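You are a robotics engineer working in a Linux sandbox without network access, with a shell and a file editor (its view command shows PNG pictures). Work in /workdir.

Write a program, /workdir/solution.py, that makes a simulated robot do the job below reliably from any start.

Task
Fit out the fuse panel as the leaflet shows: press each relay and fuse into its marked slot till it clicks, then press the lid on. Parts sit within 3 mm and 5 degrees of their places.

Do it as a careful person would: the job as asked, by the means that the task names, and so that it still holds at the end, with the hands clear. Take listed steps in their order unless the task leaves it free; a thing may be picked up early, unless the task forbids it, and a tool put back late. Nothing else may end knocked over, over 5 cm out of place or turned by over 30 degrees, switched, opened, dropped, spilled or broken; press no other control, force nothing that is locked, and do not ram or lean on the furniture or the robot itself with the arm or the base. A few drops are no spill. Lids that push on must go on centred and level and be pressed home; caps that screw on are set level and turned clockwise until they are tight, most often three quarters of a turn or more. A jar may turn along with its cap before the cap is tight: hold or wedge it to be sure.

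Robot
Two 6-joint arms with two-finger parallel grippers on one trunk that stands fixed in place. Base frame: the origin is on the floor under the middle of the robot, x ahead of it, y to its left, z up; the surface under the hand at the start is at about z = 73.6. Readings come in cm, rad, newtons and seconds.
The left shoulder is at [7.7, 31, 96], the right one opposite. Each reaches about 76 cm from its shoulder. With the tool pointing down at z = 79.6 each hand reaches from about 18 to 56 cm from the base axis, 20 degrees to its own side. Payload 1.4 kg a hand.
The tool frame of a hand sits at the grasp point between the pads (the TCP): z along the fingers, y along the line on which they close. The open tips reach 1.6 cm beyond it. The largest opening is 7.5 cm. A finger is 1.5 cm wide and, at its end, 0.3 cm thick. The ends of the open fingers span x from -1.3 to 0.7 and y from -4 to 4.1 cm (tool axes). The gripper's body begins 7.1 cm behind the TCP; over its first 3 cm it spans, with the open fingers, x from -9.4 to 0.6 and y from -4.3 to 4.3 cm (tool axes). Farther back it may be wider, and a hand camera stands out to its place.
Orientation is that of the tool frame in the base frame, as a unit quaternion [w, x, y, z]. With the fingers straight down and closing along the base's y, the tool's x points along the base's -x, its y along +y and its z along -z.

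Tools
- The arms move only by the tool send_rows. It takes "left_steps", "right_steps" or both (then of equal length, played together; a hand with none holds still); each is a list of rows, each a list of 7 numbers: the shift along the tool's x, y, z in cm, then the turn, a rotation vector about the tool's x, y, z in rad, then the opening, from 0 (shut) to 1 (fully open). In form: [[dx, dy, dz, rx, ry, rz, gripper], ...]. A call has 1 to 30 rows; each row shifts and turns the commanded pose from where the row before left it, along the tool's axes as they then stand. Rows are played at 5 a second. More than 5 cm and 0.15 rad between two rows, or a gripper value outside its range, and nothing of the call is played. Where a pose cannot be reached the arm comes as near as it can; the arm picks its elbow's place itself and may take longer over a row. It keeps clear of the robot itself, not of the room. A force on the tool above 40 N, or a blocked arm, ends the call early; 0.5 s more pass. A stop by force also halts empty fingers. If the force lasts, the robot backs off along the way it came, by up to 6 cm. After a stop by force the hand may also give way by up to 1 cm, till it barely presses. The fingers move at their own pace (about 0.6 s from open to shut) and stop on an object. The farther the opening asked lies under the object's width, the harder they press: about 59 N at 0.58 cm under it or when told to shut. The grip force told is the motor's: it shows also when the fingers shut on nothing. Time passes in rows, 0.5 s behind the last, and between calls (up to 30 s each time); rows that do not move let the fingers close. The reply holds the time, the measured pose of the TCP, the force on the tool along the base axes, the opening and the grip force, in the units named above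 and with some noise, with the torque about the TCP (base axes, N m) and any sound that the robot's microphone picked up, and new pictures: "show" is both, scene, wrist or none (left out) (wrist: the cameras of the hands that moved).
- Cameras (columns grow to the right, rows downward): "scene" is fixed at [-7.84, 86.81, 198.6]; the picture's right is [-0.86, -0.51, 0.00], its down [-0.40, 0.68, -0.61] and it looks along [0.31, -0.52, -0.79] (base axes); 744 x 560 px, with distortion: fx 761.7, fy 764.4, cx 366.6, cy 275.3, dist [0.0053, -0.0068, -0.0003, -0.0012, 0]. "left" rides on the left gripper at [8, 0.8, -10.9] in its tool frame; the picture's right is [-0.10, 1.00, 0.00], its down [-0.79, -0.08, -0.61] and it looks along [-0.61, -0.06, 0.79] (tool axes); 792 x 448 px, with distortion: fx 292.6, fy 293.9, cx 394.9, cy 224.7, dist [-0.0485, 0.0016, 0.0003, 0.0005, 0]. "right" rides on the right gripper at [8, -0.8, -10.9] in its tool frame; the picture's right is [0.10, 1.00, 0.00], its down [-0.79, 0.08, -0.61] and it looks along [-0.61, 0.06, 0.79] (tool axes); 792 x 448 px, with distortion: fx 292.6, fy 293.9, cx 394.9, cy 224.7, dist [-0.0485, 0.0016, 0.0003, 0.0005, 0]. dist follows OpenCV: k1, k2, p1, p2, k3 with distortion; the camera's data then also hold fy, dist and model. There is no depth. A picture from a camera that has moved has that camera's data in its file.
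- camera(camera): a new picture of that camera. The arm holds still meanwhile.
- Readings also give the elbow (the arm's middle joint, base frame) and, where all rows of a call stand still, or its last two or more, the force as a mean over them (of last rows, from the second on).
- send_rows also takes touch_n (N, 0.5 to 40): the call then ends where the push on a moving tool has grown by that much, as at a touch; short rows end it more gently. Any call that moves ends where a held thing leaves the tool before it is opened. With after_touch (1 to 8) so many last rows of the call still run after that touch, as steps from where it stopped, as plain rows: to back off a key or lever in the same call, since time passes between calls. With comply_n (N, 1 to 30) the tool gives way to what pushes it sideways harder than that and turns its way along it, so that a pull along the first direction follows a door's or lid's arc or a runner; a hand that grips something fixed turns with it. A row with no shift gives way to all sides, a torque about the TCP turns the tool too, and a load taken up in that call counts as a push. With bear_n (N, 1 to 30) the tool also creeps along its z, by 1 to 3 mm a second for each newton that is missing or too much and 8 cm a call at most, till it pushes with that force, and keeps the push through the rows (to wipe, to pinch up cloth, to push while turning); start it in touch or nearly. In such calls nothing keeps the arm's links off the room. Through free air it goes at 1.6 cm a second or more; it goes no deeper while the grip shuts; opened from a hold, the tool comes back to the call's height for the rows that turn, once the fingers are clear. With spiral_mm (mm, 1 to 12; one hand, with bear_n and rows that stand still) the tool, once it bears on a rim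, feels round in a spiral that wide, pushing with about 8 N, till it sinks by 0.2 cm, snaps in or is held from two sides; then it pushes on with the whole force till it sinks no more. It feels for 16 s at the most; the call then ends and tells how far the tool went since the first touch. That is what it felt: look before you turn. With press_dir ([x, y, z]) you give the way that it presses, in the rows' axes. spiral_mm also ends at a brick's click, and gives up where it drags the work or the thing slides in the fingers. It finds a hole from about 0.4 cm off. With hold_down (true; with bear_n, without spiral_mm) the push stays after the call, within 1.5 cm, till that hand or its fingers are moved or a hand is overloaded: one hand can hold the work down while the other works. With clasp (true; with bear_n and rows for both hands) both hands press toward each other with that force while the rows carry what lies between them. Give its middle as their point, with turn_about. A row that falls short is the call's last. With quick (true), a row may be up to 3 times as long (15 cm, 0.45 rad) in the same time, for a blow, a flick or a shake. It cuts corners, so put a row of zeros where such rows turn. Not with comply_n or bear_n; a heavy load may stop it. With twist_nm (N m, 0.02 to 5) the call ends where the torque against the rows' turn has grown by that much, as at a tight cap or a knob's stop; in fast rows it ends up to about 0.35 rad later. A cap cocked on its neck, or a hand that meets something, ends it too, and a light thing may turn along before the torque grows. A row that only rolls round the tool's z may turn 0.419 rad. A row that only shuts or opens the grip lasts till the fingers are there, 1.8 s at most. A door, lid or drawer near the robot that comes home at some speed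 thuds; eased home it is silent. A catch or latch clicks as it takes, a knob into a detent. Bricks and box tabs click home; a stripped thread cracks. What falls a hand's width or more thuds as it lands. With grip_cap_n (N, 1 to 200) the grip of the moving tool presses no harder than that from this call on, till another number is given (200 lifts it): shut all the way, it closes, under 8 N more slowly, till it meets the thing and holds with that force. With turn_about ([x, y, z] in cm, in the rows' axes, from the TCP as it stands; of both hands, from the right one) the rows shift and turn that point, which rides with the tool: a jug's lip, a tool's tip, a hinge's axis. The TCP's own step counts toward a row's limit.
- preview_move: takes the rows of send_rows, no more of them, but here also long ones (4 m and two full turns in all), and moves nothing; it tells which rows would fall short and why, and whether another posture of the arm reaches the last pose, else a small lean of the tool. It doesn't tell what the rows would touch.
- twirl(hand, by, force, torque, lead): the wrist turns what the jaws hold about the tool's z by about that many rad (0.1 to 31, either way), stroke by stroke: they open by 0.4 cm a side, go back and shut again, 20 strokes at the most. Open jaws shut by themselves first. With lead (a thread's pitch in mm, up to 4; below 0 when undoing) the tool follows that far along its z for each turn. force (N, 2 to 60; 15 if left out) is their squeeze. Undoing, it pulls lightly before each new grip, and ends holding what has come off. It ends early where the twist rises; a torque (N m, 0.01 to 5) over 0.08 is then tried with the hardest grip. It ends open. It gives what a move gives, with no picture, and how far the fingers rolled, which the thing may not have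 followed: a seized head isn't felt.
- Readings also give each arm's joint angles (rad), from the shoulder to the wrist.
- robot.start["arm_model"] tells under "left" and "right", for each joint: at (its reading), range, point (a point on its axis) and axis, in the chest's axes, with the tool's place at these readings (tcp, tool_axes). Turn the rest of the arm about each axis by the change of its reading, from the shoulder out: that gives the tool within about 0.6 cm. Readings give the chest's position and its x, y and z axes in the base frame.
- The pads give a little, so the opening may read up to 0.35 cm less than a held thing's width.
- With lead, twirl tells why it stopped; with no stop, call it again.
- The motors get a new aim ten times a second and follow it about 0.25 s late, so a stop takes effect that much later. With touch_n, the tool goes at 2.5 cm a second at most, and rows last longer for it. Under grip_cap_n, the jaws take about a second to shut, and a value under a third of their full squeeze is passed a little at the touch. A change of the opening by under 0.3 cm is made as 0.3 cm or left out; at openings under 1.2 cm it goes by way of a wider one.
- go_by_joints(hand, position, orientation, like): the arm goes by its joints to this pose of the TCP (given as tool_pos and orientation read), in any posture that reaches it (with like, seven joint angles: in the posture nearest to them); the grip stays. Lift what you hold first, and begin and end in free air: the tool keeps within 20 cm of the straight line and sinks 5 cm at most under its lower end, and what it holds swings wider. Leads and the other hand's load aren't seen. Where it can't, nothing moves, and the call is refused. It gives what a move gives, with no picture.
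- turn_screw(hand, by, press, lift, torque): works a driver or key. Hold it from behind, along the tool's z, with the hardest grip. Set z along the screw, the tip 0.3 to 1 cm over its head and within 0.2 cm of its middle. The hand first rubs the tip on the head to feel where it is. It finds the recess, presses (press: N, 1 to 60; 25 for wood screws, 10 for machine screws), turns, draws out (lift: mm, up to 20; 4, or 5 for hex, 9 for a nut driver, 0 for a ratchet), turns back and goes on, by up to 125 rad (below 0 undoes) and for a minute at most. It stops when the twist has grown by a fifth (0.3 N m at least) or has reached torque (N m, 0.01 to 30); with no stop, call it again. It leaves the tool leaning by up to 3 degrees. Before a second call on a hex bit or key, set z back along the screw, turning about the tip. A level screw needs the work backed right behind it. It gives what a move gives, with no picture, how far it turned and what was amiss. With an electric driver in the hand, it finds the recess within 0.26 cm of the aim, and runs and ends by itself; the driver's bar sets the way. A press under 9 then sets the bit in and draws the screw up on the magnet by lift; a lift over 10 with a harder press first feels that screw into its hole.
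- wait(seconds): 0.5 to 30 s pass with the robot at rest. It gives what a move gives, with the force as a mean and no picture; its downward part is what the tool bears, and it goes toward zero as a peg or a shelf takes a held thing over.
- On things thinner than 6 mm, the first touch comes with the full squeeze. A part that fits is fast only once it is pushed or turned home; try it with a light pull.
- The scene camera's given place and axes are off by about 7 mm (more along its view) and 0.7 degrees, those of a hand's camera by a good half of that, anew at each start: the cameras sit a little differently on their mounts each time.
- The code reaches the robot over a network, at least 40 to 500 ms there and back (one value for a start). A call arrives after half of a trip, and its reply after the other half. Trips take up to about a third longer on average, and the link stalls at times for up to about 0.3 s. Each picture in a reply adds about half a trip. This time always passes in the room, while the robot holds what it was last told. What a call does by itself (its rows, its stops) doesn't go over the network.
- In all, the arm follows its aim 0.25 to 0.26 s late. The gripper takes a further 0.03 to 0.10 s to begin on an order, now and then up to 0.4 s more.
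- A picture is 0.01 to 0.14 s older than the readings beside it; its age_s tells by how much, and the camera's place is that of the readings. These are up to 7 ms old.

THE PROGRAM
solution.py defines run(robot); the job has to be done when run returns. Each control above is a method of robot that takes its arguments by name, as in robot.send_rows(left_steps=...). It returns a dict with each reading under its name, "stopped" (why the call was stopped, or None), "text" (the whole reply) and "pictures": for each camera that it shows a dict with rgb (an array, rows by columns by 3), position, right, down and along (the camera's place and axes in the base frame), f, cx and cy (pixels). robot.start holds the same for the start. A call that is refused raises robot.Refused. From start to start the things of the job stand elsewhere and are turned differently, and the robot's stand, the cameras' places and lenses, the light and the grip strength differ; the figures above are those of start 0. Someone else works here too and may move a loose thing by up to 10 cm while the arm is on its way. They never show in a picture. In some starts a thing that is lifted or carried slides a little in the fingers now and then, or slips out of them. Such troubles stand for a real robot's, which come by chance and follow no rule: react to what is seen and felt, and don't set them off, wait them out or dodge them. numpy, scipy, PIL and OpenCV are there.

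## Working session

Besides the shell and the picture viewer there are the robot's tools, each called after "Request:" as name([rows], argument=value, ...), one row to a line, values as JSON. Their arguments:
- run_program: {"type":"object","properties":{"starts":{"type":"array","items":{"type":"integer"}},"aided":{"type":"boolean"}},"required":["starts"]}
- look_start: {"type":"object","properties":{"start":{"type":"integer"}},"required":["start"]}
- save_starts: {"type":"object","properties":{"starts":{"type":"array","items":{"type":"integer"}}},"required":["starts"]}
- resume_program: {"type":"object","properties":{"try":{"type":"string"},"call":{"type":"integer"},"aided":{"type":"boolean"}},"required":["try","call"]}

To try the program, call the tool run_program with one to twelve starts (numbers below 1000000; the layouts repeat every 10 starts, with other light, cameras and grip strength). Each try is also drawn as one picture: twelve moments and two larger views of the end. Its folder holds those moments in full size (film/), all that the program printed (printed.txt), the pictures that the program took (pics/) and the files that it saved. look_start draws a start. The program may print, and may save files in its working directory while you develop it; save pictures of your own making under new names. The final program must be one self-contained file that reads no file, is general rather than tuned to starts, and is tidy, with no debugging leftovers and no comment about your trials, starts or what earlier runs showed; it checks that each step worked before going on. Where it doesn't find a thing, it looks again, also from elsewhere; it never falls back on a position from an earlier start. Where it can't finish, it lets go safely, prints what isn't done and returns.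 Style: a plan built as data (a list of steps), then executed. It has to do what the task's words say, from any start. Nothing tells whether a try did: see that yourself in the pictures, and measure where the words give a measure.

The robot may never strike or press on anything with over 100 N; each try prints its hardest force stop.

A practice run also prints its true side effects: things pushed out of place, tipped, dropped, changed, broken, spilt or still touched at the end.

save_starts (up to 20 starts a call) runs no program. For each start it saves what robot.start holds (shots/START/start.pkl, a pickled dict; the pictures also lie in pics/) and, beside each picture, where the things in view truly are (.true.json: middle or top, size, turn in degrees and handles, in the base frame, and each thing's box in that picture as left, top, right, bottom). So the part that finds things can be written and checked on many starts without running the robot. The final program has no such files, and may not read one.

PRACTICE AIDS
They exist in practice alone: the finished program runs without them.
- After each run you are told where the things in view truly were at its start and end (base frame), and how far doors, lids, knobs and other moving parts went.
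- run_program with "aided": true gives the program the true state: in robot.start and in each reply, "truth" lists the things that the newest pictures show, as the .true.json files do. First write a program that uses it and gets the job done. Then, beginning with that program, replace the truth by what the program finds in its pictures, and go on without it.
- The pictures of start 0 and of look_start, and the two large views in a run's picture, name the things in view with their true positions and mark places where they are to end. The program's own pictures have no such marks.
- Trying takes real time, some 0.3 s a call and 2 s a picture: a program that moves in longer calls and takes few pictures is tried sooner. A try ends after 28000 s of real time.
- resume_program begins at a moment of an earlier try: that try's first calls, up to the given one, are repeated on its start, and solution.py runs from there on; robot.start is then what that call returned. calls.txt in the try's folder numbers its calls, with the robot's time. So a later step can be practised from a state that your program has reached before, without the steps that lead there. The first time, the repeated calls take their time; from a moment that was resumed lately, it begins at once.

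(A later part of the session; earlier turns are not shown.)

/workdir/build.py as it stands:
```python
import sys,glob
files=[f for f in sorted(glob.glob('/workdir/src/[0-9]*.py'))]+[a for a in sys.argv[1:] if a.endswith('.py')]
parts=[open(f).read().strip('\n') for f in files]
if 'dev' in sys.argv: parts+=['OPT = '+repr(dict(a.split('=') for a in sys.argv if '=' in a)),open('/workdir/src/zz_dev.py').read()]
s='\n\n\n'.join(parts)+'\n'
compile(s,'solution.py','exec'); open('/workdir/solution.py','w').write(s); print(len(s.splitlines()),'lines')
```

```bash
cd /workdir && cat src/60_bench.py src/84_finding.py; cat t4.py; cat brief.py; cat lg.sh
```

```text
# ---------------------------------------------------------------- the bench

CELL = 0.25
MAP_ORIGIN = np.array([-45.0, -115.0])
MAP_SIZE = (640, 920)
TALL, WALL = 32.0, 200.0
PLATE_CENTRE, PLATE_HALF = np.array([0, 0, -12.2]), np.array([17.7, 45.7, 2.4])


def disc(radius):
    return cv2.getStructuringElement(cv2.MORPH_ELLIPSE, (2 * round(radius / CELL) + 1,) * 2)


def opened(mask, radius):
    return cv2.morphologyEx(mask.astype(np.uint8), cv2.MORPH_OPEN, disc(radius)) > 0


def distance_to(mask):
    return np.minimum(cv2.distanceTransform((~mask).astype(np.uint8), cv2.DIST_L2, 5) * CELL, 99)


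def cells(points):
    return (np.asarray(points)[..., :2] - MAP_ORIGIN) / CELL


def look_up(chart, points):
    index = np.clip(cells(points) + 0.5, 0, np.array(MAP_SIZE) - 1).astype(np.int32)
    return chart[index[..., 1], index[..., 0]]


def blank_map():
    return np.zeros(MAP_SIZE[::-1], np.float32)


class Bench:
    """What is known of the bench top: its level, where it is bare, and the things on it."""

    def __init__(self, level, chest, hands):
        self.level, self.chest, self.things = level, chest, []
        self.robot_outline = np.vstack([apply(chest, CORNERS * (PLATE_HALF + 6)), *hands])
        self.top = self.bare = blank_map() > 0
        self.fixed = self.inland = blank_map()

    def from_above(self, view, image, height=0.0):
        to_world = np.array([[CELL, 0, MAP_ORIGIN[0]], [0, CELL, MAP_ORIGIN[1]], [0, 0, self.level + height], [0, 0, 1]])
        return view.from_above(image, to_world, MAP_SIZE)

    def sharpness(self, view, height=0.0):
        """How many of the view's pixels fall on each square cm at that height; none do behind large things."""
        x, y = (MAP_ORIGIN[i] + CELL * np.arange(MAP_SIZE[i], dtype=np.float32) - view.pose[i, 3] for i in (0, 1))
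        above = view.pose[2, 3] - self.level - height
        density = view.lens[0, 0] ** 2 * above / (np.add.outer(y ** 2, x ** 2) + above ** 2) ** 1.5
        density, eye = np.clip(density, 0, 150).astype(np.float32), view.pose[:3, 3]
        for thing in self.things:
            rays = apply(thing.pose, thing.shape.corners[0, 1::2]) - eye
            if not thing.small and 1 < -rays[0, 2] < above:
                fill_hull(density, cells(eye + [rays, rays * above / -rays[0, 2]]), 0)
        return density * self.from_above(view, cv2.erode(view.clear, np.ones((9, 9))), height)

    def chart(self, views):
        """Marks as bare what any view shows as bench, and as tall what no known thing explains."""
        votes = sum(self.from_above(view, cv2.erode(benchness(view.rgb), np.ones((2, 2)))) * self.sharpness(view) for view in views)
        count, labels, stats, _ = cv2.connectedComponentsWithStats(opened(votes > 4, 1).astype(np.uint8))
        if count < 2:
            raise Setback("the bench is not in sight")
        areas = stats[1:, cv2.CC_STAT_AREA]
        outline = np.argwhere(np.isin(labels, 1 + np.flatnonzero(areas > 0.15 * areas.max())))[:, ::-1]
        self.top = fill_hull(blank_map(), outline, 1) > 0
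        self.bare = self.top & (votes > 4)
        room = fill_hull(blank_map(), np.vstack([outline, cells(self.robot_outline)]), 1) > 0
        plate = fill_hull(blank_map(), cells(apply(self.chest, CORNERS * PLATE_HALF)), 1) > 0
        self.inland = distance_to(plate | ~self.top)
        unknown = self.top & ~self.bare & (distance_to(plate) > 6) & (distance_to(self.heights(self.things) > 0) > 1.5)
        self.fixed = np.where(room, np.where(opened(unknown, 2.5), TALL, 0), WALL).astype(np.float32)

    def overlay(self, views, kind, height):
        """How much each place at that height looks like the kind of thing, over all views."""
        total, weights = blank_map(), blank_map() + 20
        for view in views:
            weight = self.sharpness(view, height) ** 1.5
            total += weight * self.from_above(view, likeness(view, kind), height)
            weights += weight
        return total / weights

    def over(self, poses, height):
        """The poses raised by that height; near the robot's plate, which overhangs the bench, on a slant away from it."""
        local, core = (inverse(self.chest) @ poses)[..., :3, 3], PLATE_HALF - 3
        away = (local - np.clip(local, -core, core)) * [1, 1, 0] @ self.chest[:3, :3].T
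        return shifted(raised(poses, height), unit(away) * np.clip(7.5 - length(away), 0, height)[..., None])

    def heights(self, things):
        boxes = [box for thing in things for box in apply(thing.pose, thing.shape.corners)]
        chart = blank_map()
        for box in sorted(boxes, key=lambda box: box[:, 2].max()):
            fill_hull(chart, cells(box), box[:, 2].max() - self.level)
        return chart

    def without(self, *things):
        return Obstacles(self, np.maximum(self.fixed, self.heights([t for t in self.things if t not in things])))


class Obstacles:
    """Tells how far points are from the things on the bench and from the robot's trunk."""

    STEPS = np.array([1.05, 1.9, 2.9, 4.1, 5.1, 7.1, 10, TALL, WALL], np.float32)

    def __init__(self, bench, heights):
        self.bench = bench
        self.flat = np.stack([distance_to(heights > low) for low in (0, *self.STEPS[:-1])], axis=-1)

    def distance(self, points):
        flat = look_up(self.flat, points)
        above = (points[..., 2:] - self.bench.level).astype(np.float32) - self.STEPS
        return np.where(flat > 0, np.hypot(flat, np.maximum(above, 0)), np.maximum(above, -2)).min(axis=-1)

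    def trunk_distance(self, points):
        local = apply(inverse(self.bench.chest), points)
        beyond = np.abs(local - PLATE_CENTRE) - PLATE_HALF
        plate = length(np.maximum(beyond, 0)) + np.minimum(beyond.max(axis=-1), 0)
        x, y, z = np.moveaxis(local, -1, 0)
        shoulders = np.sqrt((x - 6) ** 2 + (np.abs(y) - 30) ** 2 + (z - np.clip(z, -8, 1)) ** 2) - 7.4
        return np.minimum(np.minimum(plate, shoulders), np.hypot(x + 2, y) - 6)

    def clearance(self, arm, postures, opening, other=None):
        """The least room between the arm and anything but the bench top."""
        centres, radii = arm.balls(postures, opening)
        room = (self.distance(centres) - radii).min(axis=-1)
        trunk = self.trunk_distance(centres) - np.clip(radii + 0.4, 2, 3.9)
        trunk[..., -7:-4] = 9
        room = np.minimum(room, trunk.min(axis=-1))
        if other is not None:
            big = radii > 1.55
            for centre, radius in zip(*other):
                room = np.minimum(room, (length(centres[..., big, :] - centre) - radii[big]).min(axis=-1) - radius)
        return room
# ---------------------------------------------------------------- finding things

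SURE_MATCH = 1.6


@dataclass
class Match:
    """How well the colour fits, how well everything does, and how clear it is which way the blades point."""

    colour: float
    overall: float
    clarity: float
    pose: np.ndarray


class Finder(Observer):
    """Keeps track of where the loose things are."""

    def hidden(self, thing, view, pose=None):
        """The share of the thing's grip that other things hide in the view."""
        middle, half = thing.shape.grip
        corners = apply(thing.pose if pose is None else pose, middle + 0.8 * CORNERS * half)
        rays = np.linspace(corners, view.pose[:3, 3], 60)
        heights = look_up(self.bench.heights([other for other in self.bench.things if other is not thing]), rays)
        return np.any(rays[..., 2] < self.bench.level + heights, axis=0).mean()

    def best_views(self, views, thing, pose):
        def worth(view):
            ray = (view.pose - pose)[:3, 3]
            shown = sample(view.clear, view.project(pose[:3, 3] + CORNERS * [2, 2, 1])).mean()
            return shown and (shown * (1 - 0.9 * self.hidden(thing, view, pose))) ** 3 * ray[2] ** 2 / length(ray) ** 4

        return [view for view in sorted(views, key=worth, reverse=True)[:5] if worth(view) > 0]

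    def spot(self, thing, views, area, rest):
        """The best match for the thing, resting in that way, within an area of the bench."""
        shape = thing.shape
        half = np.abs(rest[:3, :3]) @ shape.half
        score, centre, yaw = best_rectangle(self.bench.overlay(views, thing.kind, rest[2, 3] + half[2]) * area, half[:2])
        ground = level_pose(yaw, [*centre, self.bench.level])
        views = self.best_views(views, thing, ground @ rest)
        turns = level_pose(np.arange(0, 4, 1 if shape is RELAY else 2) * np.pi / 2) @ rest
        evidence = 0.1 * (length(rotvec(inverse(thing.pose) @ ground @ turns)) < np.pi / 4)
        steps, shares = [np.zeros(6)], [0.05]
        for view in views:
            pose, share = snap(view, shape.body, ground @ rest, level_spread(rest))
            steps.append(difference(ground, pose @ inverse(rest)) * [1, 1, 0, 0, 0, 1])
            shares.append(share)
            evidence += [share * blade_evidence(view, shape, pose @ inverse(rest) @ turn) for turn in turns]
        pose = nudge(ground, np.average(steps, axis=0, weights=np.square(shares))) @ turns[evidence.argmax()]
        agreement = sum(snap(view, shape.body, pose, level_spread(pose, 0, 0), 0.2)[1] for view in views) / max(len(views), 1)
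        second, first = np.sort(evidence)[-2:] / (sum(shares) + 0.5)
        return Match(score, score + agreement + first, first - second, pose)

    def identify(self, thing, views, area, rests, levels=(0,)):
        """The best convincing match for the thing in the area, on the tops at those levels where nothing else lies."""
        others = self.bench.heights([other for other in self.bench.things if other not in (thing, self.panel)])
        others = np.maximum(others, PANEL_HEIGHT * (self.bench.heights([self.panel]) > PANEL_HEIGHT / 2))
        small, matches = thing.small, []
        area = area & (self.bench.inland > 0) & (small * self.bench.fixed == 0)
        for level, rest in product(levels, rests):
            vacant = area & (np.abs(others - level) < 0.1)
            for _ in range(3 if small else 1):
                match = self.spot(thing, views, vacant, raised(rest, level))
                if match.colour > 0.4 and match.overall > 1.2 * small + 0.3 * (level > 0):
                    match.overall += 0.15 * (rest[2, :3] @ thing.pose[2, :3] > 0.9) - 0.3 * (level > 0)
                    matches.append(match)
                if match.colour < 0.4 or match.overall > SURE_MATCH:
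                    break
                vacant &= fill_hull(blank_map(), cells(apply(match.pose, thing.shape.corners[0])), 1) == 0
        return max(matches, key=lambda match: match.overall, default=None)

    def take_stock(self):
        self.bench.things = [self.panel]
        large = [("stand", shape) for shape in STANDS] + [("lid", LID)]
        for stock in large, [(kind, shape_of(kind)) for row in LEAFLET[::-1] for kind in row]:
            missing = [Thing(kind, shape, self.panel.pose) for kind, shape in stock]
            for again in (False, True, True):
                if again and missing:
                    self.fill_gaps()
                for thing in list(missing):
                    match = self.identify(thing, self.views, self.bench.top, thing.shape.rests[:1])
                    if match:
                        thing.pose = match.pose
                        thing.lost = thing.small and (match.clarity < 0.1 or match.overall < SURE_MATCH)
                        self.bench.things.append(thing)
                        missing.remove(thing)
            self.bench.chart(self.views)
        pale = [thing for thing in self.bench.things if thing.kind in ("FAN", "MAIN")]
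        for thing, kind in zip(sorted(pale, key=self.whiteness), sorted(thing.kind for thing in pale)):
            thing.kind = kind
        self.views = []

    def whiteness(self, thing):
        """The main relay is lighter and a little warmer than the fans' relays."""
        top, values, weights = thing.place + grid([-0.6, 0, 0.6], [-0.6, 0, 0.6], [1.4]), [0.0], [1e-6]
        for view in self.best_views(self.views, thing, thing.pose):
            red, green, blue = np.median(sample(view.rgb, view.project(top)), axis=0) + 1
            shown = np.median(sample(likeness(view, thing.kind) * view.clear, view.project(top)))
            values.append(np.log(green * red / blue / view.brightness))
            weights.append((shown * unit(view.pose[:3, 3] - thing.place)[2]) ** 2)
        return np.average(values, weights=weights)

    def refine(self, thing, view, reach):
        """Corrects the thing's pose from a close picture; tells whether the picture shows it there."""
        if self.hidden(thing, view) > 0.3:
            return False
        spread = level_spread(thing.pose, 0.5, 0.03) if thing.shape is LID else level_spread(thing.pose)
        pose, share = snap(view, thing.shape.grip, thing.pose, spread, reach)
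        agrees = share > (0.2 if thing.shape is LID else 0.33)
        if thing.shape is FUSE and share < 0.6:
            crosswise = frame(rot(np.pi / 2 * UP) @ pose[:3, :3], pose[:3, 3])
            agrees &= snap(view, thing.shape.grip, crosswise, spread, reach)[1] < share + 0.1
        if agrees:
            turn = rot(rotvec(pose @ inverse(thing.pose)) * UP)
            thing.pose = frame(turn @ thing.pose[:3, :3], [*pose[:2, 3], thing.place[2]])
        return agrees

    def confirm(self, thing, view):
        if not self.refine(thing, view, 0.8) and not (thing.vouched or thing.seated):
            thing.lost = True
            raise Setback(f"the {thing.kind} is not where it was")
        thing.vouched = False

    def search(self, thing):
        """Looks for a thing round its last place, then all over the bench. A thing that is not found is forgotten."""
        around = thing.place * [1, 1, 0] + grid(np.arange(-12, 13, 3), np.arange(-12, 13, 3), [self.bench.level])
        near = fill_hull(blank_map(), cells(around + length(thing.shape.half) * np.sign(around - thing.place)), 1) > 0
        tops = [0] if thing.shape is LID else [0, 2 * STANDS[0].half[2], PANEL_HEIGHT, 2 * LID.half[2]]
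        rounds, views = [(self.bench_points(), 9, self.bench.top, tops)], []
        if thing in self.bench.things:
            rounds.insert(0, (around, 3, near, [0]))
        for points, count, area, levels in rounds:
            views += self.scan(points, count, (12, 30))
            match = self.identify(thing, views, area, thing.shape.rests, levels)
            if match:
                break
        self.bench.things = [other for other in self.bench.things if other is not thing]
        if match:
            thing.vouched = length(match.pose[:3, 3] - thing.place) < 0.7
            thing.pose, thing.lost = match.pose, False
            self.bench.things.append(thing)
"""t4.py [starts]: dry run of the planner from cached states"""
from synth import *
from multiprocessing import Pool
cv2.setNumThreads(1)
def lean(T): return round(np.degrees(np.arctan2(-T[2,0],-T[2,2])))
def f(S):
    o=synth(int(S[1:])) if S[0]=='s' else state(f'cache/{S}.pkl'); o.choose_parking(); t0=time.time(); out=[]; n=[0]
    lost=[t.kind for t in o.bench.things if t.lost]
    for t in o.bench.things: t.lost=False
    def make(m):
        s=f'{m.action[0]}{m.arm.name[0]}'; n[0]+=1
        if m.cost>(4 if m.action=='fit' else 7) or m.thing.shape is LID: s+=f'({lean(m.thing.pose@m.grasp)},{lean(m.goal@m.grasp)}|{m.cost:.0f})'
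        if m.action=='drag': s+=f'[{min(length((m.thing.place-a.kin.base)[:2]) for a in o.arms):.0f} d{length(m.goal[:3,3]-m.thing.place):.0f} r{abs((m.goal@m.grasp)[2,1]):.1f}]'
        m.thing.pose=m.goal; m.thing.seated=m.thing.clicked=m.action=='fit'
        if len(s)>2: out.append(f'{k}:'+s)
    o.make=make; o.search=lambda t:None
    for k,s in list(enumerate(PLAN))[4:21]:
        try: s.action(o,*s.arguments)
        except Setback as e: out.append(f'{k}:FAIL')
    print(S,f'{time.time()-t0:.0f}s',len(o.bench.things),lost,n[0],'moves',' '.join(out),flush=True)
with Pool(2) as p: p.map(f,sys.argv[1:] or sorted((f[6:-4] for f in glob.glob('cache/*.pkl')),key=lambda s:(s[-1],s)),1)
"""brief.py run [starts]: one line per step"""
import sys,glob,re
for f in sorted(glob.glob(f'/workdir/runs/{sys.argv[1]}_start*/log.txt'),key=lambda f:int(f.split('start')[1].split('/')[0])):
    s=f.split('start')[1].split('/')[0]
    if sys.argv[2:] and s not in sys.argv[2:]: continue
    out=f'== {s}:'; last=None
    for l in open(f):
        m=re.match(r'\[(\d+) (\d+)s\] +(\S+) ?(.*)',l)
        if not m:
            if re.match(r'\w*(Error|Interrupt|Refused)',l): out+=' '+l.strip()[:100]
            continue
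        c,t,k,r=m.groups()
        if k=='STEP' and int(r.split()[0])>3: out+=f' |{r.split()[0]}'
        if k=='MOVE': out+=' '+r[0]+('L' if 'left' in r else 'R')
        if k=='rub': out+='~'
        if k=='SLID': out+='(slid)'
        if k=='!!' and 'heard' in r: out+=''.join('*' if x=='snap' else f'({x})' for x in re.findall(r'heard: ([a-z, ]+)',r))
        if k=='SETBACK':
            r=r.replace('the ','')[:60]; out+=f' [{c} {r}]' if r!=last or not out.endswith((']','+')) else '+'; last=r
        if k=='NOT': out+=' NOTDONE'
        if k=='END': out+=f' END {t}s {r}'
    print(out[:2500])
#!/bin/bash
# lg.sh run_start from to
awk -v a=$2 -v b=$3 '{c=substr($1,2)+0} c>=a && c<=b' /workdir/runs/$1/log.txt | sed 's/  */ /g; s/ [0-9]*s\]/]/' | cut -c1-${4:-150}
```

```bash
cd /workdir && rm -f STOP && cp -r src old/src_ctx9 && python3 build.py dev && df -h /workdir | tail -1 && du -sh runs
```

```text
2199 lines
/dev/vda        252G   13G   69G  16% /
10G	runs
```

Request:
run_program(starts=[4,79,83,64,25,22,43,15,16,19])

```text
start 4: the program ran to its end; ended at 1490 s after 721 calls; force stops 0; side effects: none; picture: runs/028_start4/film.png
truly, at the start (base frame, cm): relay middle [74.2, 29.6, 76.1], turned -105.0 degrees; relay middle [51.9, 49.5, 76.1], turned 136.0 degrees; relay middle [44.0, 44.1, 76.4], turned -16.0 degrees; relay middle [29.4, 37.7, 76.1], turned -78.0 degrees; maxi fuse middle [18.9, 74.8, 75.2], turned -83.0 degrees; maxi fuse middle [37.5, 39.0, 75.2], turned -123.0 degrees; maxi fuse middle [24.2, 42.0, 75.2], turned 34.0 degrees; maxi fuse middle [1.8, 49.7, 75.2], turned -70.0 degrees; maxi fuse middle [39.1, 69.1, 75.2], turned 49.0 degrees; maxi fuse middle [12.4, 47.0, 75.2], turned 8.0 degrees;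 maxi fuse middle [19.6, 89.3, 75.2], turned -7.0 degrees; maxi fuse middle [11.7, 91.0, 75.2], turned -58.0 degrees; maxi fuse middle [14.5, 53.9, 75.2], turned 158.0 degrees; maxi fuse middle [20.7, 48.5, 75.2], turned -114.0 degrees; fuse panel lid middle [75.6, 50.1, 78.2], turned -5.0 degrees; fuse stand middle [6.4, 69.3, 75.6], turned -30.0 degrees
truly, at the end (base frame, cm): fuse panel lid middle [33.1, 55.5, 81.1], turned -31.0 degrees; fuse stand middle [6.4, 69.3, 75.6], turned -30.0 degrees

start 79: the program ran to its end; ended at 2401 s after 995 calls; force stops 0; side effects: panel fuse is still touched; picture: runs/028_start79/film.png
truly, at the start (base frame, cm): relay middle [0.6, -55.1, 76.3], turned -19.0 degrees; relay middle [44.0, -58.4, 76.3], turned 91.0 degrees; relay middle [17.8, -73.7, 76.3], turned -32.0 degrees; relay middle [49.3, -51.5, 76.3], turned -53.0 degrees; relay middle [17.8, -45.5, 76.3], turned -30.0 degrees; maxi fuse middle [24.4, -26.9, 75.4], turned 83.0 degrees; maxi fuse middle [51.6, -43.9, 75.4], turned 146.0 degrees; maxi fuse middle [62.5, -29.0, 75.4], turned -125.0 degrees; maxi fuse middle [30.7, -23.9, 75.4], turned 54.0 degrees; maxi fuse middle [22.8, -36.0, 75.4], turned -100.0 degrees; maxi fuse middle [36.2, -18.6, 75.4], turned 108.0 degrees; maxi fuse middle [45.1, -8.0, 75.4], turned 115.0 degrees; maxi fuse middle [64.1, -17.2, 75.4], turned -26.0 degrees; maxi fuse middle [57.6, -39.4, 75.4], turned 23.0 degrees; maxi fuse middle [30.6, -31.1, 75.4], turned -6.0 degrees; fuse panel lid middle [30.3, -86.6, 78.4], turned 173.0 degrees
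truly, at the end (base frame, cm): relay middle [45.0, -39.5, 79.7], turned -124.0 degrees; relay middle [42.5, -43.2, 79.7], turned -124.0 degrees; relay middle [40.1, -46.8, 79.7], turned -124.0 degrees; relay middle [37.6, -50.5, 79.7], turned -124.0 degrees; relay middle [35.2, -54.1, 79.7], turned -124.0 degrees; maxi fuse middle [41.3, -37.1, 79.4], turned 56.0 degrees; maxi fuse middle [34.0, -48.0, 79.4], turned 56.0 degrees; maxi fuse middle [30.3, -45.6, 79.4], turned 56.0 degrees; maxi fuse middle [38.8, -40.7, 79.4], turned 56.0 degrees; maxi fuse middle [31.5, -51.7, 79.4], turned 56.0 degrees; maxi fuse middle [37.6, -34.6, 79.5], turned 56.0 degrees; maxi fuse middle [35.2, -38.3, 79.4], turned 56.0 degrees; maxi fuse middle [40.1, -1.6, 80.3], turned -130.0 degrees; maxi fuse middle [36.4, -44.4, 79.4], turned 56.0 degrees; maxi fuse middle [27.9, -49.2, 79.5], turned 56.0 degrees; fuse panel lid middle [30.3, -86.6, 78.4], turned 173.0 degrees
olution.py", line 2095, in note
    if os.path.exists('/workdir/STOP') or r['clock'] > s.start['clock'] + float(OPT.get('cap', 2400)) or len(SETBACKS) > int(OPT.get('setbacks', 20)): raise KeyboardInterrupt
                                                                                                                                                       ^^^^^^^^^^^^^^^^^^^^^^^
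KeyboardInterrupt

start 83: the program ran to its end; ended at 1450 s after 613 calls; force stops 0; side effects: none; picture: runs/028_start83/film.png
truly, at the start (base frame, cm): relay middle [63.3, -40.6, 76.3], turned -143.0 degrees; relay middle [24.1, -47.3, 76.3], turned -157.0 degrees; relay middle [23.1, -54.8, 76.3], turned -144.0 degrees; relay middle [30.5, -26.3, 76.3], turned -27.0 degrees; relay middle [52.7, -43.2, 76.4], turned -131.0 degrees; maxi fuse middle [38.9, -9.6, 75.3], turned 100.0 degrees; maxi fuse middle [63.3, 22.5, 75.3], turned 94.0 degrees; maxi fuse middle [38.9, 22.1, 75.3], turned -22.0 degrees; maxi fuse middle [71.9, -0.1, 75.3], turned -88.0 degrees; maxi fuse middle [59.7, 14.3, 75.3], turned 82.0 degrees; maxi fuse middle [29.5, -0.3, 75.3], turned -12.0 degrees; maxi fuse middle [64.8, -3.3, 75.3], turned -10.0 degrees; maxi fuse middle [45.5, -7.4, 75.3], turned -142.0 degrees; maxi fuse middle [67.2, -28.3, 75.3], turned 99.0 degrees; maxi fuse middle [67.6, -13.1, 75.3], turned -64.0 degrees; fuse panel lid middle [57.2, -59.4, 78.4], turned -96.0 degrees
truly, at the end (base frame, cm): relay middle [56.2, -23.0, 79.7], turned -100.0 degrees; relay middle [55.4, -27.3, 79.7], turned -100.0 degrees; relay middle [54.7, -31.7, 79.7], turned -100.0 degrees; relay middle [53.9, -36.0, 79.8], turned -100.0 degrees; maxi fuse middle [51.8, -22.3, 79.4], turned 80.0 degrees; maxi fuse middle [46.0, -30.2, 79.4], turned 80.0 degrees; maxi fuse middle [50.3, -30.9, 79.5], turned 80.0 degrees; maxi fuse middle [49.6, -35.2, 79.4], turned 80.0 degrees; maxi fuse middle [48.3, -17.2, 79.4], turned 80.0 degrees; maxi fuse middle [47.5, -21.5, 79.5], turned 80.0 degrees; maxi fuse middle [46.8, -25.9, 79.4], turned 80.0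 degrees; maxi fuse middle [51.1, -26.6, 79.5], turned 80.0 degrees; fuse panel lid middle [51.1, -26.6, 81.2], turned -100.0 degrees; relay stand middle [38.5, -54.8, 75.8], turned -100.0 degrees

start 64: the program ran to its end; ended at 1663 s after 626 calls; force stops 0; side effects: none; picture: runs/028_start64/film.png
truly, at the start (base frame, cm): relay middle [57.6, -30.5, 75.2], turned -150.0 degrees; relay middle [55.9, -0.7, 75.2], turned 91.0 degrees; relay middle [46.5, 1.1, 75.4], turned -61.0 degrees; relay middle [35.6, -18.6, 75.2], turned 53.0 degrees; relay middle [31.7, 6.9, 75.2], turned -123.0 degrees; maxi fuse middle [50.5, 40.5, 74.2], turned -128.0 degrees; maxi fuse middle [38.3, 2.1, 74.2], turned -168.0 degrees; maxi fuse middle [31.0, 13.6, 74.2], turned -11.0 degrees; maxi fuse middle [20.6, 34.9, 74.2], turned -115.0 degrees; maxi fuse middle [60.7, 22.2, 74.2], turned 4.0 degrees; maxi fuse middle [26.2, 25.5, 74.2], turned -37.0 degrees; maxi fuse middle [61.2, 50.3, 74.2], turned -52.0 degrees; maxi fuse middle [56.8, 57.1, 74.2], turned -103.0 degrees; maxi fuse middle [32.6, 28.8, 74.2], turned 113.0 degrees; maxi fuse middle [33.2, 20.7, 74.2], turned -159.0 degrees; fuse panel lid middle [73.1, -17.0, 77.3], turned -50.0 degrees
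truly, at the end (base frame, cm): relay middle [50.0, 22.2, 78.6], turned 105.0 degrees; relay middle [48.9, 26.5, 78.6], turned -75.0 degrees; relay middle [51.1, 18.1, 78.6], turned -75.0 degrees; relay middle [52.2, 13.8, 78.6], turned -75.0 degrees; relay middle [53.3, 9.5, 78.6], turned -75.0 degrees; maxi fuse middle [44.6, 25.5, 78.3], turned 105.0 degrees; maxi fuse middle [45.7, 21.2, 78.3], turned 105.0 degrees; maxi fuse middle [46.8, 16.9, 78.3], turned 105.0 degrees; maxi fuse middle [48.0, 12.7, 78.3], turned 105.0 degrees; maxi fuse middle [49.1, 8.4, 78.3], turned 105.0 degrees; maxi fuse middle [44.8, 7.3, 78.3], turned 105.0 degrees; maxi fuse middle [42.6, 15.8, 78.3], turned 105.0 degrees; maxi fuse middle [41.5, 20.1, 78.3], turned 105.0 degrees; maxi fuse middle [43.7, 11.6, 78.3], turned 105.0 degrees; maxi fuse middle [40.3, 24.3, 78.3], turned 105.0 degrees; fuse panel lid middle [46.8, 16.9, 80.1], turned -75.0 degrees

start 25: the program ran to its end; ended at 1370 s after 558 calls; force stops 0; side effects: none; picture: runs/028_start25/film.png
truly, at the start (base frame, cm): relay middle [48.6, -55.3, 75.4], turned -41.0 degrees; relay middle [35.5, -5.1, 75.4], turned 137.0 degrees; relay middle [26.5, -17.8, 75.4], turned -51.0 degrees; relay middle [62.3, -16.7, 75.4], turned 171.0 degrees; relay middle [42.5, -18.6, 75.7], turned -91.0 degrees; maxi fuse middle [37.9, 1.1, 74.4], turned -68.0 degrees; maxi fuse middle [34.9, -16.3, 74.4], turned 126.0 degrees; maxi fuse middle [36.9, 9.2, 74.4], turned -174.0 degrees; maxi fuse middle [61.6, 12.7, 74.4], turned 17.0 degrees; maxi fuse middle [57.0, 18.6, 74.4], turned 71.0 degrees; maxi fuse middle [31.6, 21.7, 74.4], turned 51.0 degrees; maxi fuse middle [50.7, 12.1,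 74.4], turned 61.0 degrees; maxi fuse middle [61.1, 4.8, 74.4], turned -5.0 degrees; maxi fuse middle [68.4, 27.7, 74.4], turned -104.0 degrees; maxi fuse middle [58.3, 28.0, 74.4], turned -44.0 degrees; fuse panel lid middle [53.8, -32.8, 77.5], turned -89.0 degrees
truly, at the end (base frame, cm): relay middle [54.3, -12.7, 78.8], turned -91.0 degrees; maxi fuse middle [49.9, -12.7, 78.5], turned 89.0 degrees; maxi fuse middle [45.6, -8.1, 78.5], turned 89.0 degrees; maxi fuse middle [45.5, -12.6, 78.5], turned 89.0 degrees; fuse panel lid middle [50.1, -3.9, 80.3], turned -91.0 degrees; relay stand middle [42.0, -33.7, 74.9], turned -91.0 degrees

start 22: the program ran to its end; ended at 1701 s after 647 calls; force stops 0; side effects: none; picture: runs/028_start22/film.png
truly, at the start (base frame, cm): relay middle [30.0, -20.1, 75.5], turned -12.0 degrees; relay middle [48.4, -12.9, 75.8], turned -88.0 degrees; relay middle [31.3, -29.7, 75.5], turned -85.0 degrees; relay middle [35.7, 3.1, 75.5], turned 49.0 degrees; relay middle [32.3, -3.8, 75.5], turned -63.0 degrees; maxi fuse middle [67.2, -4.5, 74.5], turned -4.0 degrees; maxi fuse middle [54.7, 18.9, 74.5], turned 167.0 degrees; maxi fuse middle [70.7, 31.7, 74.5], turned -97.0 degrees; maxi fuse middle [61.2, 27.0, 74.5], turned 154.0 degrees; maxi fuse middle [37.7, 11.1, 74.5], turned 102.0 degrees; maxi fuse middle [26.7, 9.8, 74.5], turned 3.0 degrees; maxi fuse middle [63.4, 13.6, 74.5], turned -16.0 degrees; maxi fuse middle [41.0, 19.0, 74.5], turned 96.0 degrees; maxi fuse middle [61.0, 21.6, 74.5], turned 175.0 degrees; maxi fuse middle [27.0, 43.6, 74.5], turned -27.0 degrees; fuse panel lid middle [64.0, -30.3, 77.6], turned 96.0 degrees
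truly, at the end (base frame, cm): relay middle [55.4, 10.9, 78.9], turned 92.0 degrees; relay middle [55.5, 6.5, 78.9], turned 92.0 degrees; relay middle [55.6, 2.1, 78.9], turned -88.0 degrees; relay middle [55.9, -6.7, 78.9], turned 92.0 degrees; relay middle [55.8, -2.3, 78.9], turned -88.0 degrees; maxi fuse middle [51.5, -6.9, 78.6], turned 92.0 degrees; maxi fuse middle [51.4, -2.4, 78.6], turned 92.0 degrees; maxi fuse middle [47.0, -2.6, 78.6], turned -88.0 degrees; maxi fuse middle [51.1, 6.3, 78.6], turned 92.0 degrees; maxi fuse middle [51.0, 10.8, 78.6], turned 92.0 degrees; maxi fuse middle [46.6, 10.6, 78.6], turned 92.0 degrees; maxi fuse middle [46.8, 1.8, 78.6], turned 92.0 degrees; maxi fuse middle [46.7, 6.2, 78.6], turned 92.0 degrees; maxi fuse middle [51.2, 1.9, 78.6], turned 92.0 degrees; maxi fuse middle [47.1, -6.9, 78.6], turned 92.0 degrees; fuse panel lid middle [51.2, 2.0, 80.4], turned 92.0 degrees

start 43: the program ran to its end; ended at 1559 s after 586 calls; force stops 0; side effects: none; picture: runs/028_start43/film.png
truly, at the start (base frame, cm): relay middle [66.7, -20.9, 75.6], turned -143.0 degrees; relay middle [27.5, -27.6, 75.6], turned -157.0 degrees; relay middle [26.6, -35.1, 75.6], turned -144.0 degrees; relay middle [33.9, -6.6, 75.6], turned -27.0 degrees; relay middle [56.1, -23.5, 75.7], turned -131.0 degrees; maxi fuse middle [42.3, 10.1, 74.6], turned 100.0 degrees; maxi fuse middle [66.8, 42.2, 74.6], turned 94.0 degrees; maxi fuse middle [42.3, 41.8, 74.6], turned -22.0 degrees; maxi fuse middle [75.4, 19.6, 74.6], turned -88.0 degrees; maxi fuse middle [63.2, 34.0, 74.6], turned 82.0 degrees; maxi fuse middle [33.0, 19.4, 74.6], turned -12.0 degrees; maxi fuse middle [68.3, 16.4, 74.6], turned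 -10.0 degrees; maxi fuse middle [49.0, 12.3, 74.6], turned -142.0 degrees; maxi fuse middle [70.7, -8.6, 74.6], turned 99.0 degrees; maxi fuse middle [71.1, 6.6, 74.6], turned -64.0 degrees; fuse panel lid middle [60.6, -39.7, 77.7], turned -96.0 degrees
truly, at the end (base frame, cm): relay middle [59.6, -3.3, 79.0], turned -100.0 degrees; relay middle [58.9, -7.7, 79.1], turned -100.0 degrees; relay middle [58.1, -12.0, 79.0], turned -100.0 degrees; relay middle [57.4, -16.3, 79.0], turned -100.0 degrees; maxi fuse middle [53.8, -11.2, 78.7], turned 80.0 degrees; maxi fuse middle [49.4, -10.4, 78.7], turned 80.0 degrees; maxi fuse middle [55.3, -2.6, 78.7], turned 80.0 degrees; maxi fuse middle [53.0, -15.6, 78.7], turned 80.0 degrees; maxi fuse middle [50.2, -6.2, 78.7], turned 80.0 degrees; maxi fuse middle [54.5, -6.9, 78.7], turned 80.0 degrees; maxi fuse middle [48.7, -14.8, 78.7], turned 80.0 degrees; fuse panel lid middle [54.5, -6.9, 80.5], turned -100.0 degrees; relay stand middle [42.0, -35.1, 75.1], turned -100.0 degrees

start 15: the program ran to its end; ended at 2269 s after 824 calls; force stops 0; side effects: none; picture: runs/028_start15/film.png
truly, at the start (base frame, cm): relay middle [53.9, -40.4, 75.8], turned -41.0 degrees; relay middle [40.8, 9.8, 75.8], turned 137.0 degrees; relay middle [31.8, -2.9, 75.8], turned -51.0 degrees; relay middle [67.6, -1.8, 75.8], turned 171.0 degrees; relay middle [47.8, -3.7, 76.1], turned -91.0 degrees; maxi fuse middle [43.2, 16.0, 74.9], turned -68.0 degrees; maxi fuse middle [40.2, -1.4, 74.9], turned 126.0 degrees; maxi fuse middle [42.2, 24.1, 74.9], turned -174.0 degrees; maxi fuse middle [66.9, 27.6, 74.9], turned 17.0 degrees; maxi fuse middle [62.3, 33.4, 74.9], turned 71.0 degrees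; maxi fuse middle [37.0, 36.6, 74.9], turned 51.0 degrees; maxi fuse middle [56.0, 27.0, 74.9], turned 61.0 degrees; maxi fuse middle [66.4, 19.7, 74.9], turned -5.0 degrees; maxi fuse middle [73.7, 42.6, 74.9], turned -104.0 degrees; maxi fuse middle [63.7, 42.9, 74.9], turned -44.0 degrees; fuse panel lid middle [59.1, -17.9, 77.9], turned -89.0 degrees
truly, at the end (base frame, cm): maxi fuse middle [50.8, 2.4, 79.0], turned 89.0 degrees; fuse panel lid middle [55.4, 11.0, 80.8], turned 89.0 degrees; relay stand middle [45.4, -18.4, 75.3], turned -102.0 degrees

start 16: the program ran to its end; ended at 1643 s after 643 calls; force stops 0; side effects: none; picture: runs/028_start16/film.png
truly, at the start (base frame, cm): relay middle [32.7, -15.8, 75.7], turned -131.0 degrees; relay middle [32.5, -25.9, 75.7], turned 110.0 degrees; relay middle [37.5, -4.2, 75.7], turned 7.0 degrees; relay middle [31.9, -34.0, 75.7], turned 160.0 degrees; relay middle [43.3, -36.3, 75.7], turned -1.0 degrees; maxi fuse middle [40.1, 17.9, 74.7], turned -8.0 degrees; maxi fuse middle [40.8, 26.1, 74.7], turned 18.0 degrees; maxi fuse middle [60.6, 59.3, 74.7], turned -10.0 degrees; maxi fuse middle [70.5, 17.1, 74.7], turned 34.0 degrees; maxi fuse middle [75.1, 31.5, 74.7], turned 132.0 degrees; maxi fuse middle [64.6, 27.5, 74.7], turned 91.0 degrees; maxi fuse middle [63.3, 1.4, 74.7], turned 101.0 degrees; maxi fuse middle [66.4, 33.6, 74.7], turned 96.0 degrees; maxi fuse middle [49.4, 53.6, 74.7], turned -117.0 degrees; maxi fuse middle [50.8, 27.7, 74.7], turned 79.0 degrees; fuse panel lid middle [65.4, -21.1, 77.8], turned -5.0 degrees
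truly, at the end (base frame, cm): maxi fuse middle [49.5, 5.5, 78.8], turned 83.0 degrees; maxi fuse middle [50.6, 14.3, 78.8], turned 83.0 degrees; maxi fuse middle [50.1, 9.9, 78.8], turned 83.0 degrees; maxi fuse middle [48.9, 1.2, 78.8], turned 83.0 degrees; fuse panel lid middle [54.4, 9.3, 80.6], turned 83.0 degrees; relay stand middle [43.0, -19.5, 75.2], turned -97.0 degrees

start 19: the program ran to its end; ended at 1557 s after 616 calls; force stops 0; side effects: none; picture: runs/028_start19/film.png
truly, at the start (base frame, cm): relay middle [35.5, -18.9, 75.6], turned 26.0 degrees; relay middle [68.5, 9.4, 75.6], turned 136.0 degrees; relay middle [60.8, -19.9, 75.6], turned 13.0 degrees; relay middle [67.4, 18.1, 75.6], turned -8.0 degrees; relay middle [40.9, 0.0, 75.6], turned 15.0 degrees; maxi fuse middle [32.4, 17.8, 74.6], turned 128.0 degrees; maxi fuse middle [63.6, 25.0, 74.6], turned -169.0 degrees; maxi fuse middle [60.8, 43.4, 74.6], turned -80.0 degrees; maxi fuse middle [34.7, 24.4, 74.6], turned 99.0 degrees; maxi fuse middle [37.7, 10.3, 74.6], turned -55.0 degrees; maxi fuse middle [34.8, 32.1, 74.6], turned 153.0 degrees; maxi fuse middle [33.7, 45.8, 74.6], turned 160.0 degrees; maxi fuse middle [53.6, 52.8, 74.6], turned 19.0 degrees; maxi fuse middle [64.7, 32.5, 74.6], turned 68.0 degrees; maxi fuse middle [39.8, 19.3, 74.6], turned 39.0 degrees; fuse panel lid middle [78.8, -20.2, 77.7], turned -142.0 degrees
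truly, at the end (base frame, cm): fuse panel lid middle [53.2, 14.0, 80.5], turned -79.0 degrees; fuse stand middle [45.9, 43.1, 75.1], turned -79.0 degrees
```

```bash
cd /workdir && python3 brief.py 028
```

```text
== 4: |4 dL dL [60 FAN is not where it was] |5 cL fL~* |6 cL fL~* |7 cL fL~* |8 cL cL fL~* |9 cL cL fL~* |10 cL fL~* fL(pop)~* |11 cL fL~ [331 left arm stopped: out of reach] pL* |12 fL~ [363 left arm stopped: out of reach] pL* |13 cL fL~* |14 cL fL~* |15 cL fL~* fL(pop)~* |16 cL fL~ [522 left arm stopped: out of reach] pL* fL(pop)~* |17 cL fL~ [587 left arm stopped: out of reach] pL* |18 cL fL~ [631 left arm stopped: out of reach] pL* |19 cL fL~* |20 fL(slid) fL~* |21 END 1490s real 1733 cpu 105 MB 359
== 15: |4 dL dL [61 30 A is not where it was] dL dL dR dR dR [114 PUMP is not where it was] dR [129 PUMP is not where it was] dL |5 cR [151 something keeps fingers from FAN] cL cL [177 left arm stopped: stopped in row 4 (left hand): held thing l] cL fL~~~~ [224 FAN does not go in] pL fL~~~~ [262 FAN does not go in] pL fL~* |6 cR [295 something keeps fingers from FAN] cR cR fL~* |7 cR fL~* |8 cL cR fL(slid) fL~* |9 cR(slid) cR fL(slid) fL~* |10 cR fL~* |11 cR fL~* |12 fL~* |13 cL fL~* |14 cL fR~* |15 fL~* |16 cL fL~* |17 cL fL~* |18 cL fL~* |19 cL fL~* |20 cR [785 lid is not where it was] cR fL~* |21 END 2268s real 2427 cpu 159 MB 367
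== 16: |4 dL [45 20 A is not where it was] dR dL [71 40 A is not where it was] dL |5 cL fL~* |6 cR cR fL~* |7 cL fL~* |8 fR~* |9 cR fR~* |10 fL~* |11 cL fL~* |12 fL~* |13 cL fL~* |14 cL fL~* |15 cL fL~* |16 cR fL~* |17 cL fL~* |18 cL [477 50 A is not where it was] fL~ pL* |19 cL [519 something keeps fingers from 20 A] cL [530 something keeps fingers from 20 A] cL [541 something keeps fingers from 20 A] cL fL~* |20 dR cR [594 lid is not where it was] dR cR fL~* |21 END 1642s real 1764 cpu 108 MB 359
== 19: |4 dL cL dL |5 cR fL~* |6 cL fL~* |7 cR fL(slid) fL~* |8 cL fL~* |9 cL fL~* |10 fL~* |11 cL fL~* |12 cL fL~* |13 fL~* |14 cL fR~* |15 cL fL~* |16 cL fL~* |17 cL fL~* |18 cL fR~* |19 cL fR~* |20 dR dR dR cR fL~* |21 END 1557s real 1739 cpu 105 MB 360
== 22: |4 dL dL dL dR |5 cR fL~* |6 cR fL~~* |7 fR~* |8 fR~* |9 cR fR~* |10 cR fL~* |11 cL fR~* |12 cL fR~* |13 cL fL~* |14 cR [348 60 A is not where it was] cR [359 something keeps fingers from 60 A] dR cR fR~* |15 fL~ pL* |16 cL fL~* |17 cL fR~* |18 cL [506 something keeps fingers from 50 A] cL [517 something keeps fingers from 50 A] cL [528 something keeps fingers from 50 A] dL [543 50 A is not where it was] cL fR~* |19 cL fL~* |20 fR [622 fingers missed lid] fR~* |21 END 1700s real 1822 cpu 105 MB 350
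== 25: |4 dL |5 cR fL~* |6 cR fR(slid) fR~* |7 cR fR~* |8 cR(slid) fR~* |9 cR cR fR~* |10 fL~* |11 cR fR~* |12 fL~* |13 cL fR~* |14 cL fR~* |15 fL~* |16 cL fR~* |17 cL fR~* |18 cL fL~* |19 cL fR~* |20 fR(slid) fR~* |21 END 1369s real 1531 cpu 101 MB 355
== 43: |4 dL dL dR cR dL dL dR cR dL dL |5 cR fL~* |6 cR fR(slid) fR~* |7 fR~* |8 fR~* |9 cR(slid) fR~* |10 cL fL~* |11 cL fR~* |12 fL~* |13 cL fR~* |14 cL fR~* |15 fL~* |16 cL fL~* |17 cL fR~* |18 fL~* |19 cL fR~* |20 fR~* |21 END 1559s real 1721 cpu 104 MB 357
== 64: |4 dL [43 60 A is not where it was] dL |5 cR fL~* |6 cR fL~~* |7 cR fL~* |8 cR fL(slid) fL~* |9 cL cR fL~* |10 cL fL~ [291 left arm stopped: out of reach] pL* |11 cL fL~* |12 fL~* |13 cL fL~* |14 cL fL~* |15 cL fL~ [451 left arm stopped: out of reach] pL* |16 cL fL~ [494 left arm stopped: out of reach] pL* |17 cL fR~* |18 cL fL~* |19 cL fL~* |20 fR~* |21 END 1662s real 1851 cpu 102 MB 355
== 79: |4 cR |5 fR(slid) fR(slid) fR~* |6 cR fR~* |7 cR fR~~* |8 cR fR~* |9 cR(slid) fR~* |10 fR~* |11 cR fR~ [280 right arm stopped: out of reach] pR* |12 cR fR~ [321 right arm stopped: out of reach] pR* |13 cR fR~ [361 right arm stopped: out of reach] pR* |14 fR(pop)~* cR fR~ [427 right arm stopped: out of reach] pR* |15 cR fR~ [470 right arm stopped: out of reach] pR* |16 cR fR~ [512 right arm stopped: out of reach] pR* |17 cR fR [551 right arm stopped: out of reach] pR fR [570 right arm stopped: out of reach] pR fR [589 right arm stopped: out of reach] pR dL dL dR dR dR dL dR dR dL dL dR dL dR dL dL dL [741 right arm stopped: out of reach] NOTDONE |18 fR(pop)~* cR fR~ [792 right arm stopped: out of reach] pR* |19 fR(pop) [819 right arm stopped: stopped in row 3 (right hand): held thing] cR fR~ [861 right arm stopped: out of reach] pR [893 20 A does not click] pR* fR(pop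)~* cR fR~ [954 right arm stopped: out of reach] pR* |17 fR [982 right arm stopped: out of reach] pR fR KeyboardInterrupt END 2400s real 2643 cpu 180 MB 359
== 83: |4 dR dL dR [69 FAN is not where it was] cR cR dR dR cR dR |5 fR~* |6 cR(slid) fR~* |7 fR~* |8 cR fR(slid) fR~* |9 cR [251 PUMP is not where it was] cR cR fR~* |10 cR fR~* |11 cL fR~* |12 fR~* |13 cL fR~* |14 cL fR~* |15 cL fR [465 20 A is not where it was] fR~* |16 fR~* |17 fR~* |18 cL fR~* [556 right arm stopped: out of reach] |19 cR fR~* [589 right arm stopped: out of reach] |20 fR~* |21 END 1450s real 1630 cpu 114 MB 374
```

```bash
cd /workdir && bash lg.sh 028_start79 536 552 330; echo; bash lg.sh 028_start16 508 556 170 | grep -v "snap\|spot"; echo; bash lg.sh 028_start22 495 560 170 | grep -v "snap"
```

```text
[539] MOVE fit 30 A right 2.6 lean -37 53 [45.83 -2.2 75.53] [ 34.21 -41.2 80.13] rest 0
[541] snap 540 [-0. 0.01 0.27 -0.11 -0. -0. ] 0.94
[542] snap 542 [-0. 0.06 0.01 0.08 -0.01 -0. ] 0.83
[543] settled [-0.02 -0.2 -0.07 0.31 0.14 0.02]
[544] snap 544 held [ 0. -0. -0.07 -0.19 -0. -0.01] 0.75
[545] picked 2.8 [-0.05 -0. -0.13 -0.19 0.13 -0.01]
[547] seat [ 0.05 0. 0.03 0.06 -0.01 0.01]
[549] settled [ 0.12 -0.01 -0.07 0.01 0.25 0. ]
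[550] !! None ["right hand out of reach, approached as far as the arm can: row 3 (row 3: the arm would meet the robot's body; short by 0.7 cm and 0.017 rad)"]
[551] SETBACK the right arm stopped: out of reach
[552] MOVE put_down 30 A right 0.2 lean -37 -37 [45.65 -1.98 75.53] [45.65 -1.98 75.53] rest 0

[508] bear 11.2 0.17 [ 0.11 -0.01 -0.06 -0.13 -0.55 -0.5 ] [-8.3, 5.0, 8.2] None
[509] bear 18.2 -0.24 [ 0.31 -0.02 -0.6 -0.27 -0.86 -0.47] [-5.0, 2.9, 13.9] None
[510] bear 4 -0.17 [ 0.08 0.1 -0.25 -0.03 -0.27 -0.49] [-5.8, 3.8, 2.3] None
[511] bear 0.5 -0.16 [ 0.05 0.06 -0.17 -0.06 0.04 -0.35] [-4.2, 2.5, 0.4] None
[513] STEP 19 fit 20 A into slot 5 of row 3
[513] MOVE carry 20 A left 4.1 lean 25 25 [48.57 28.98 75.11] [32. 28. 75.11] rest 0
[519] settled [-0.46 -0.04 -1.01 -0.05 -0.07 -0.27]
[519] SETBACK something keeps the fingers from the 20 A
[524] MOVE carry 20 A left 4.1 lean 40 40 [48.66 28.93 75.11] [30. 20. 75.11] rest 0
[530] settled [-0.38 -0.06 -0.76 -0.13 0.23 0. ]
[530] SETBACK something keeps the fingers from the 20 A
[535] MOVE carry 20 A left 4.6 lean 47 47 [48.69 28.99 75.11] [32. 28. 75.11] rest 0
[541] settled [-0.82 0.09 -0.32 -0.34 -1.12 0.27]
[541] SETBACK something keeps the fingers from the 20 A
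[546] MOVE carry 20 A left 5.0 lean 34 34 [48.58 29. 75.11] [30. 20. 75.11] rest 0
[550] settled [ 0.15 -0.05 0.05 -0.04 0.05 -0. ]
[553] picked 2.79 [ 0.13 -0. 0.1 0. 0.05 -0. ]

[495] bear 23.0 -0.05 [ 0.79 0.02 -1.18 0.17 -2.68 1.34] [5.2, 7.0, 17.5] None
[496] bear 4 -0.08 [ 0.11 -0.03 -0.23 -0.17 -0.53 0.46] [-1.8, -2.0, 7.7] None
[497] bear 0.5 -0.05 [ 0.03 0.01 -0.06 -0.18 -0.37 0.22] [-1.2, -3.0, -1.6] None
[499] STEP 18 fit 50 A into slot 4 of row 3
[499] MOVE carry 50 A left 4.5 lean 42 42 [72.12 28.66 74.66] [36. -6. 74.66] rest 0
[506] settled [-0.71 0.11 -0.35 -0.19 -0.71 0.08]
[506] SETBACK something keeps the fingers from the 50 A
[511] spot 50 A [0.82 1.94 0.26] [72.17 28.8 74.66] 0
[511] spot 50 A [0.63 0.96 0.02] [70.42 28.52 75.66] 1
[511] spot 50 A [0.45 0.74 0.04] [70.25 27.5 75.66] 1
[511] spot 50 A [0.45 0.77 0.03] [70.49 29.43 75.66] 1
[511] spot 50 A [0.58 0.86 0. ] [70.84 28.52 75.26] 2
[511] spot 50 A [0.53 0.8 0. ] [71.31 29.68 75.26] 2
[511] spot 50 A [0.45 0.65 0. ] [70.73 27.41 75.26] 2
[511] MOVE carry 50 A left 6.5 lean 42 42 [72.17 28.8 74.66] [36. -6. 74.66] rest 0
[517] settled [-0.72 0.04 -0.29 -0.04 -0.63 0.1 ]
[517] SETBACK something keeps the fingers from the 50 A
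[522] spot 50 A [0.83 1.79 0.22] [72.11 28.69 74.66] 0
[522] spot 50 A [0.68 0.85 0.01] [70.37 27.63 75.66] 1
[522] spot 50 A [0.59 0.79 0.01] [70.77 28.84 75.66] 1
[522] spot 50 A [0.31 0.52 0.01] [70.62 29.46 75.66] 1
[522] spot 50 A [0.59 0.78 0. ] [71.72 28.6 75.26] 2
[522] spot 50 A [0.7 0.87 0. ] [70.92 28.14 75.26] 2
[522] spot 50 A [0.41 0.55 0. ] [70.75 27.34 75.26] 2
[522] MOVE carry 50 A left 8.4 lean 42 42 [72.11 28.69 74.66] [36. -6. 74.66] rest 0
[528] settled [-0.56 0.06 -0.34 -0.13 -0.45 0.1 ]
[528] SETBACK something keeps the fingers from the 50 A
[533] spot 50 A [0.77 1.76 0.29] [72. 28.66 74.66] 0
[533] spot 50 A [0.59 0.97 0.03] [70.45 28.51 75.66] 1
[533] spot 50 A [0.6 0.98 0.04] [70.63 29.82 75.66] 1
[533] spot 50 A [0.32 0.58 0.02] [70.29 27.64 75.66] 1
[533] spot 50 A [0.59 1.06 0. ] [71.76 28.74 75.26] 2
[533] spot 50 A [0.72 1.08 0. ] [70.47 29.11 75.26] 2
[533] MOVE drag 50 A left 7.1 lean 20 20 X [72. 28.66 74.66] [62.1 38.56 74.66] rest 0
[537] settled [-0.02 -0. 0.06 0.03 0.05 -0.16]
[543] SETBACK the 50 A is not where it was
[549] spot 50 A [0.84 2.08 0.3 ] [69.19 29.61 74.66] 0
[549] spot 50 A [0.51 1.01 0.07] [67.72 28.42 75.66] 1
[549] spot 50 A [0.5 0.8 0.03] [67.96 29.4 75.66] 1
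[549] spot 50 A [0.49 0.85 0.02] [68.19 30.22 75.66] 1
[549] spot 50 A [0.64 0.95 0. ] [67.8 29.65 75.26] 2
[549] spot 50 A [0.62 1.07 0. ] [68.84 29.56 75.26] 2
[549] MOVE carry 50 A left 4.4 lean 40 40 [69.19 29.61 74.66] [ 32. -12. 74.66] rest 0
[555] settled [-0.03 -0.04 -0.19 0.09 0.32 -0.17]
[557] picked 2.81 [-0.16 0. 0.11 0. 0.32 0. ]
```

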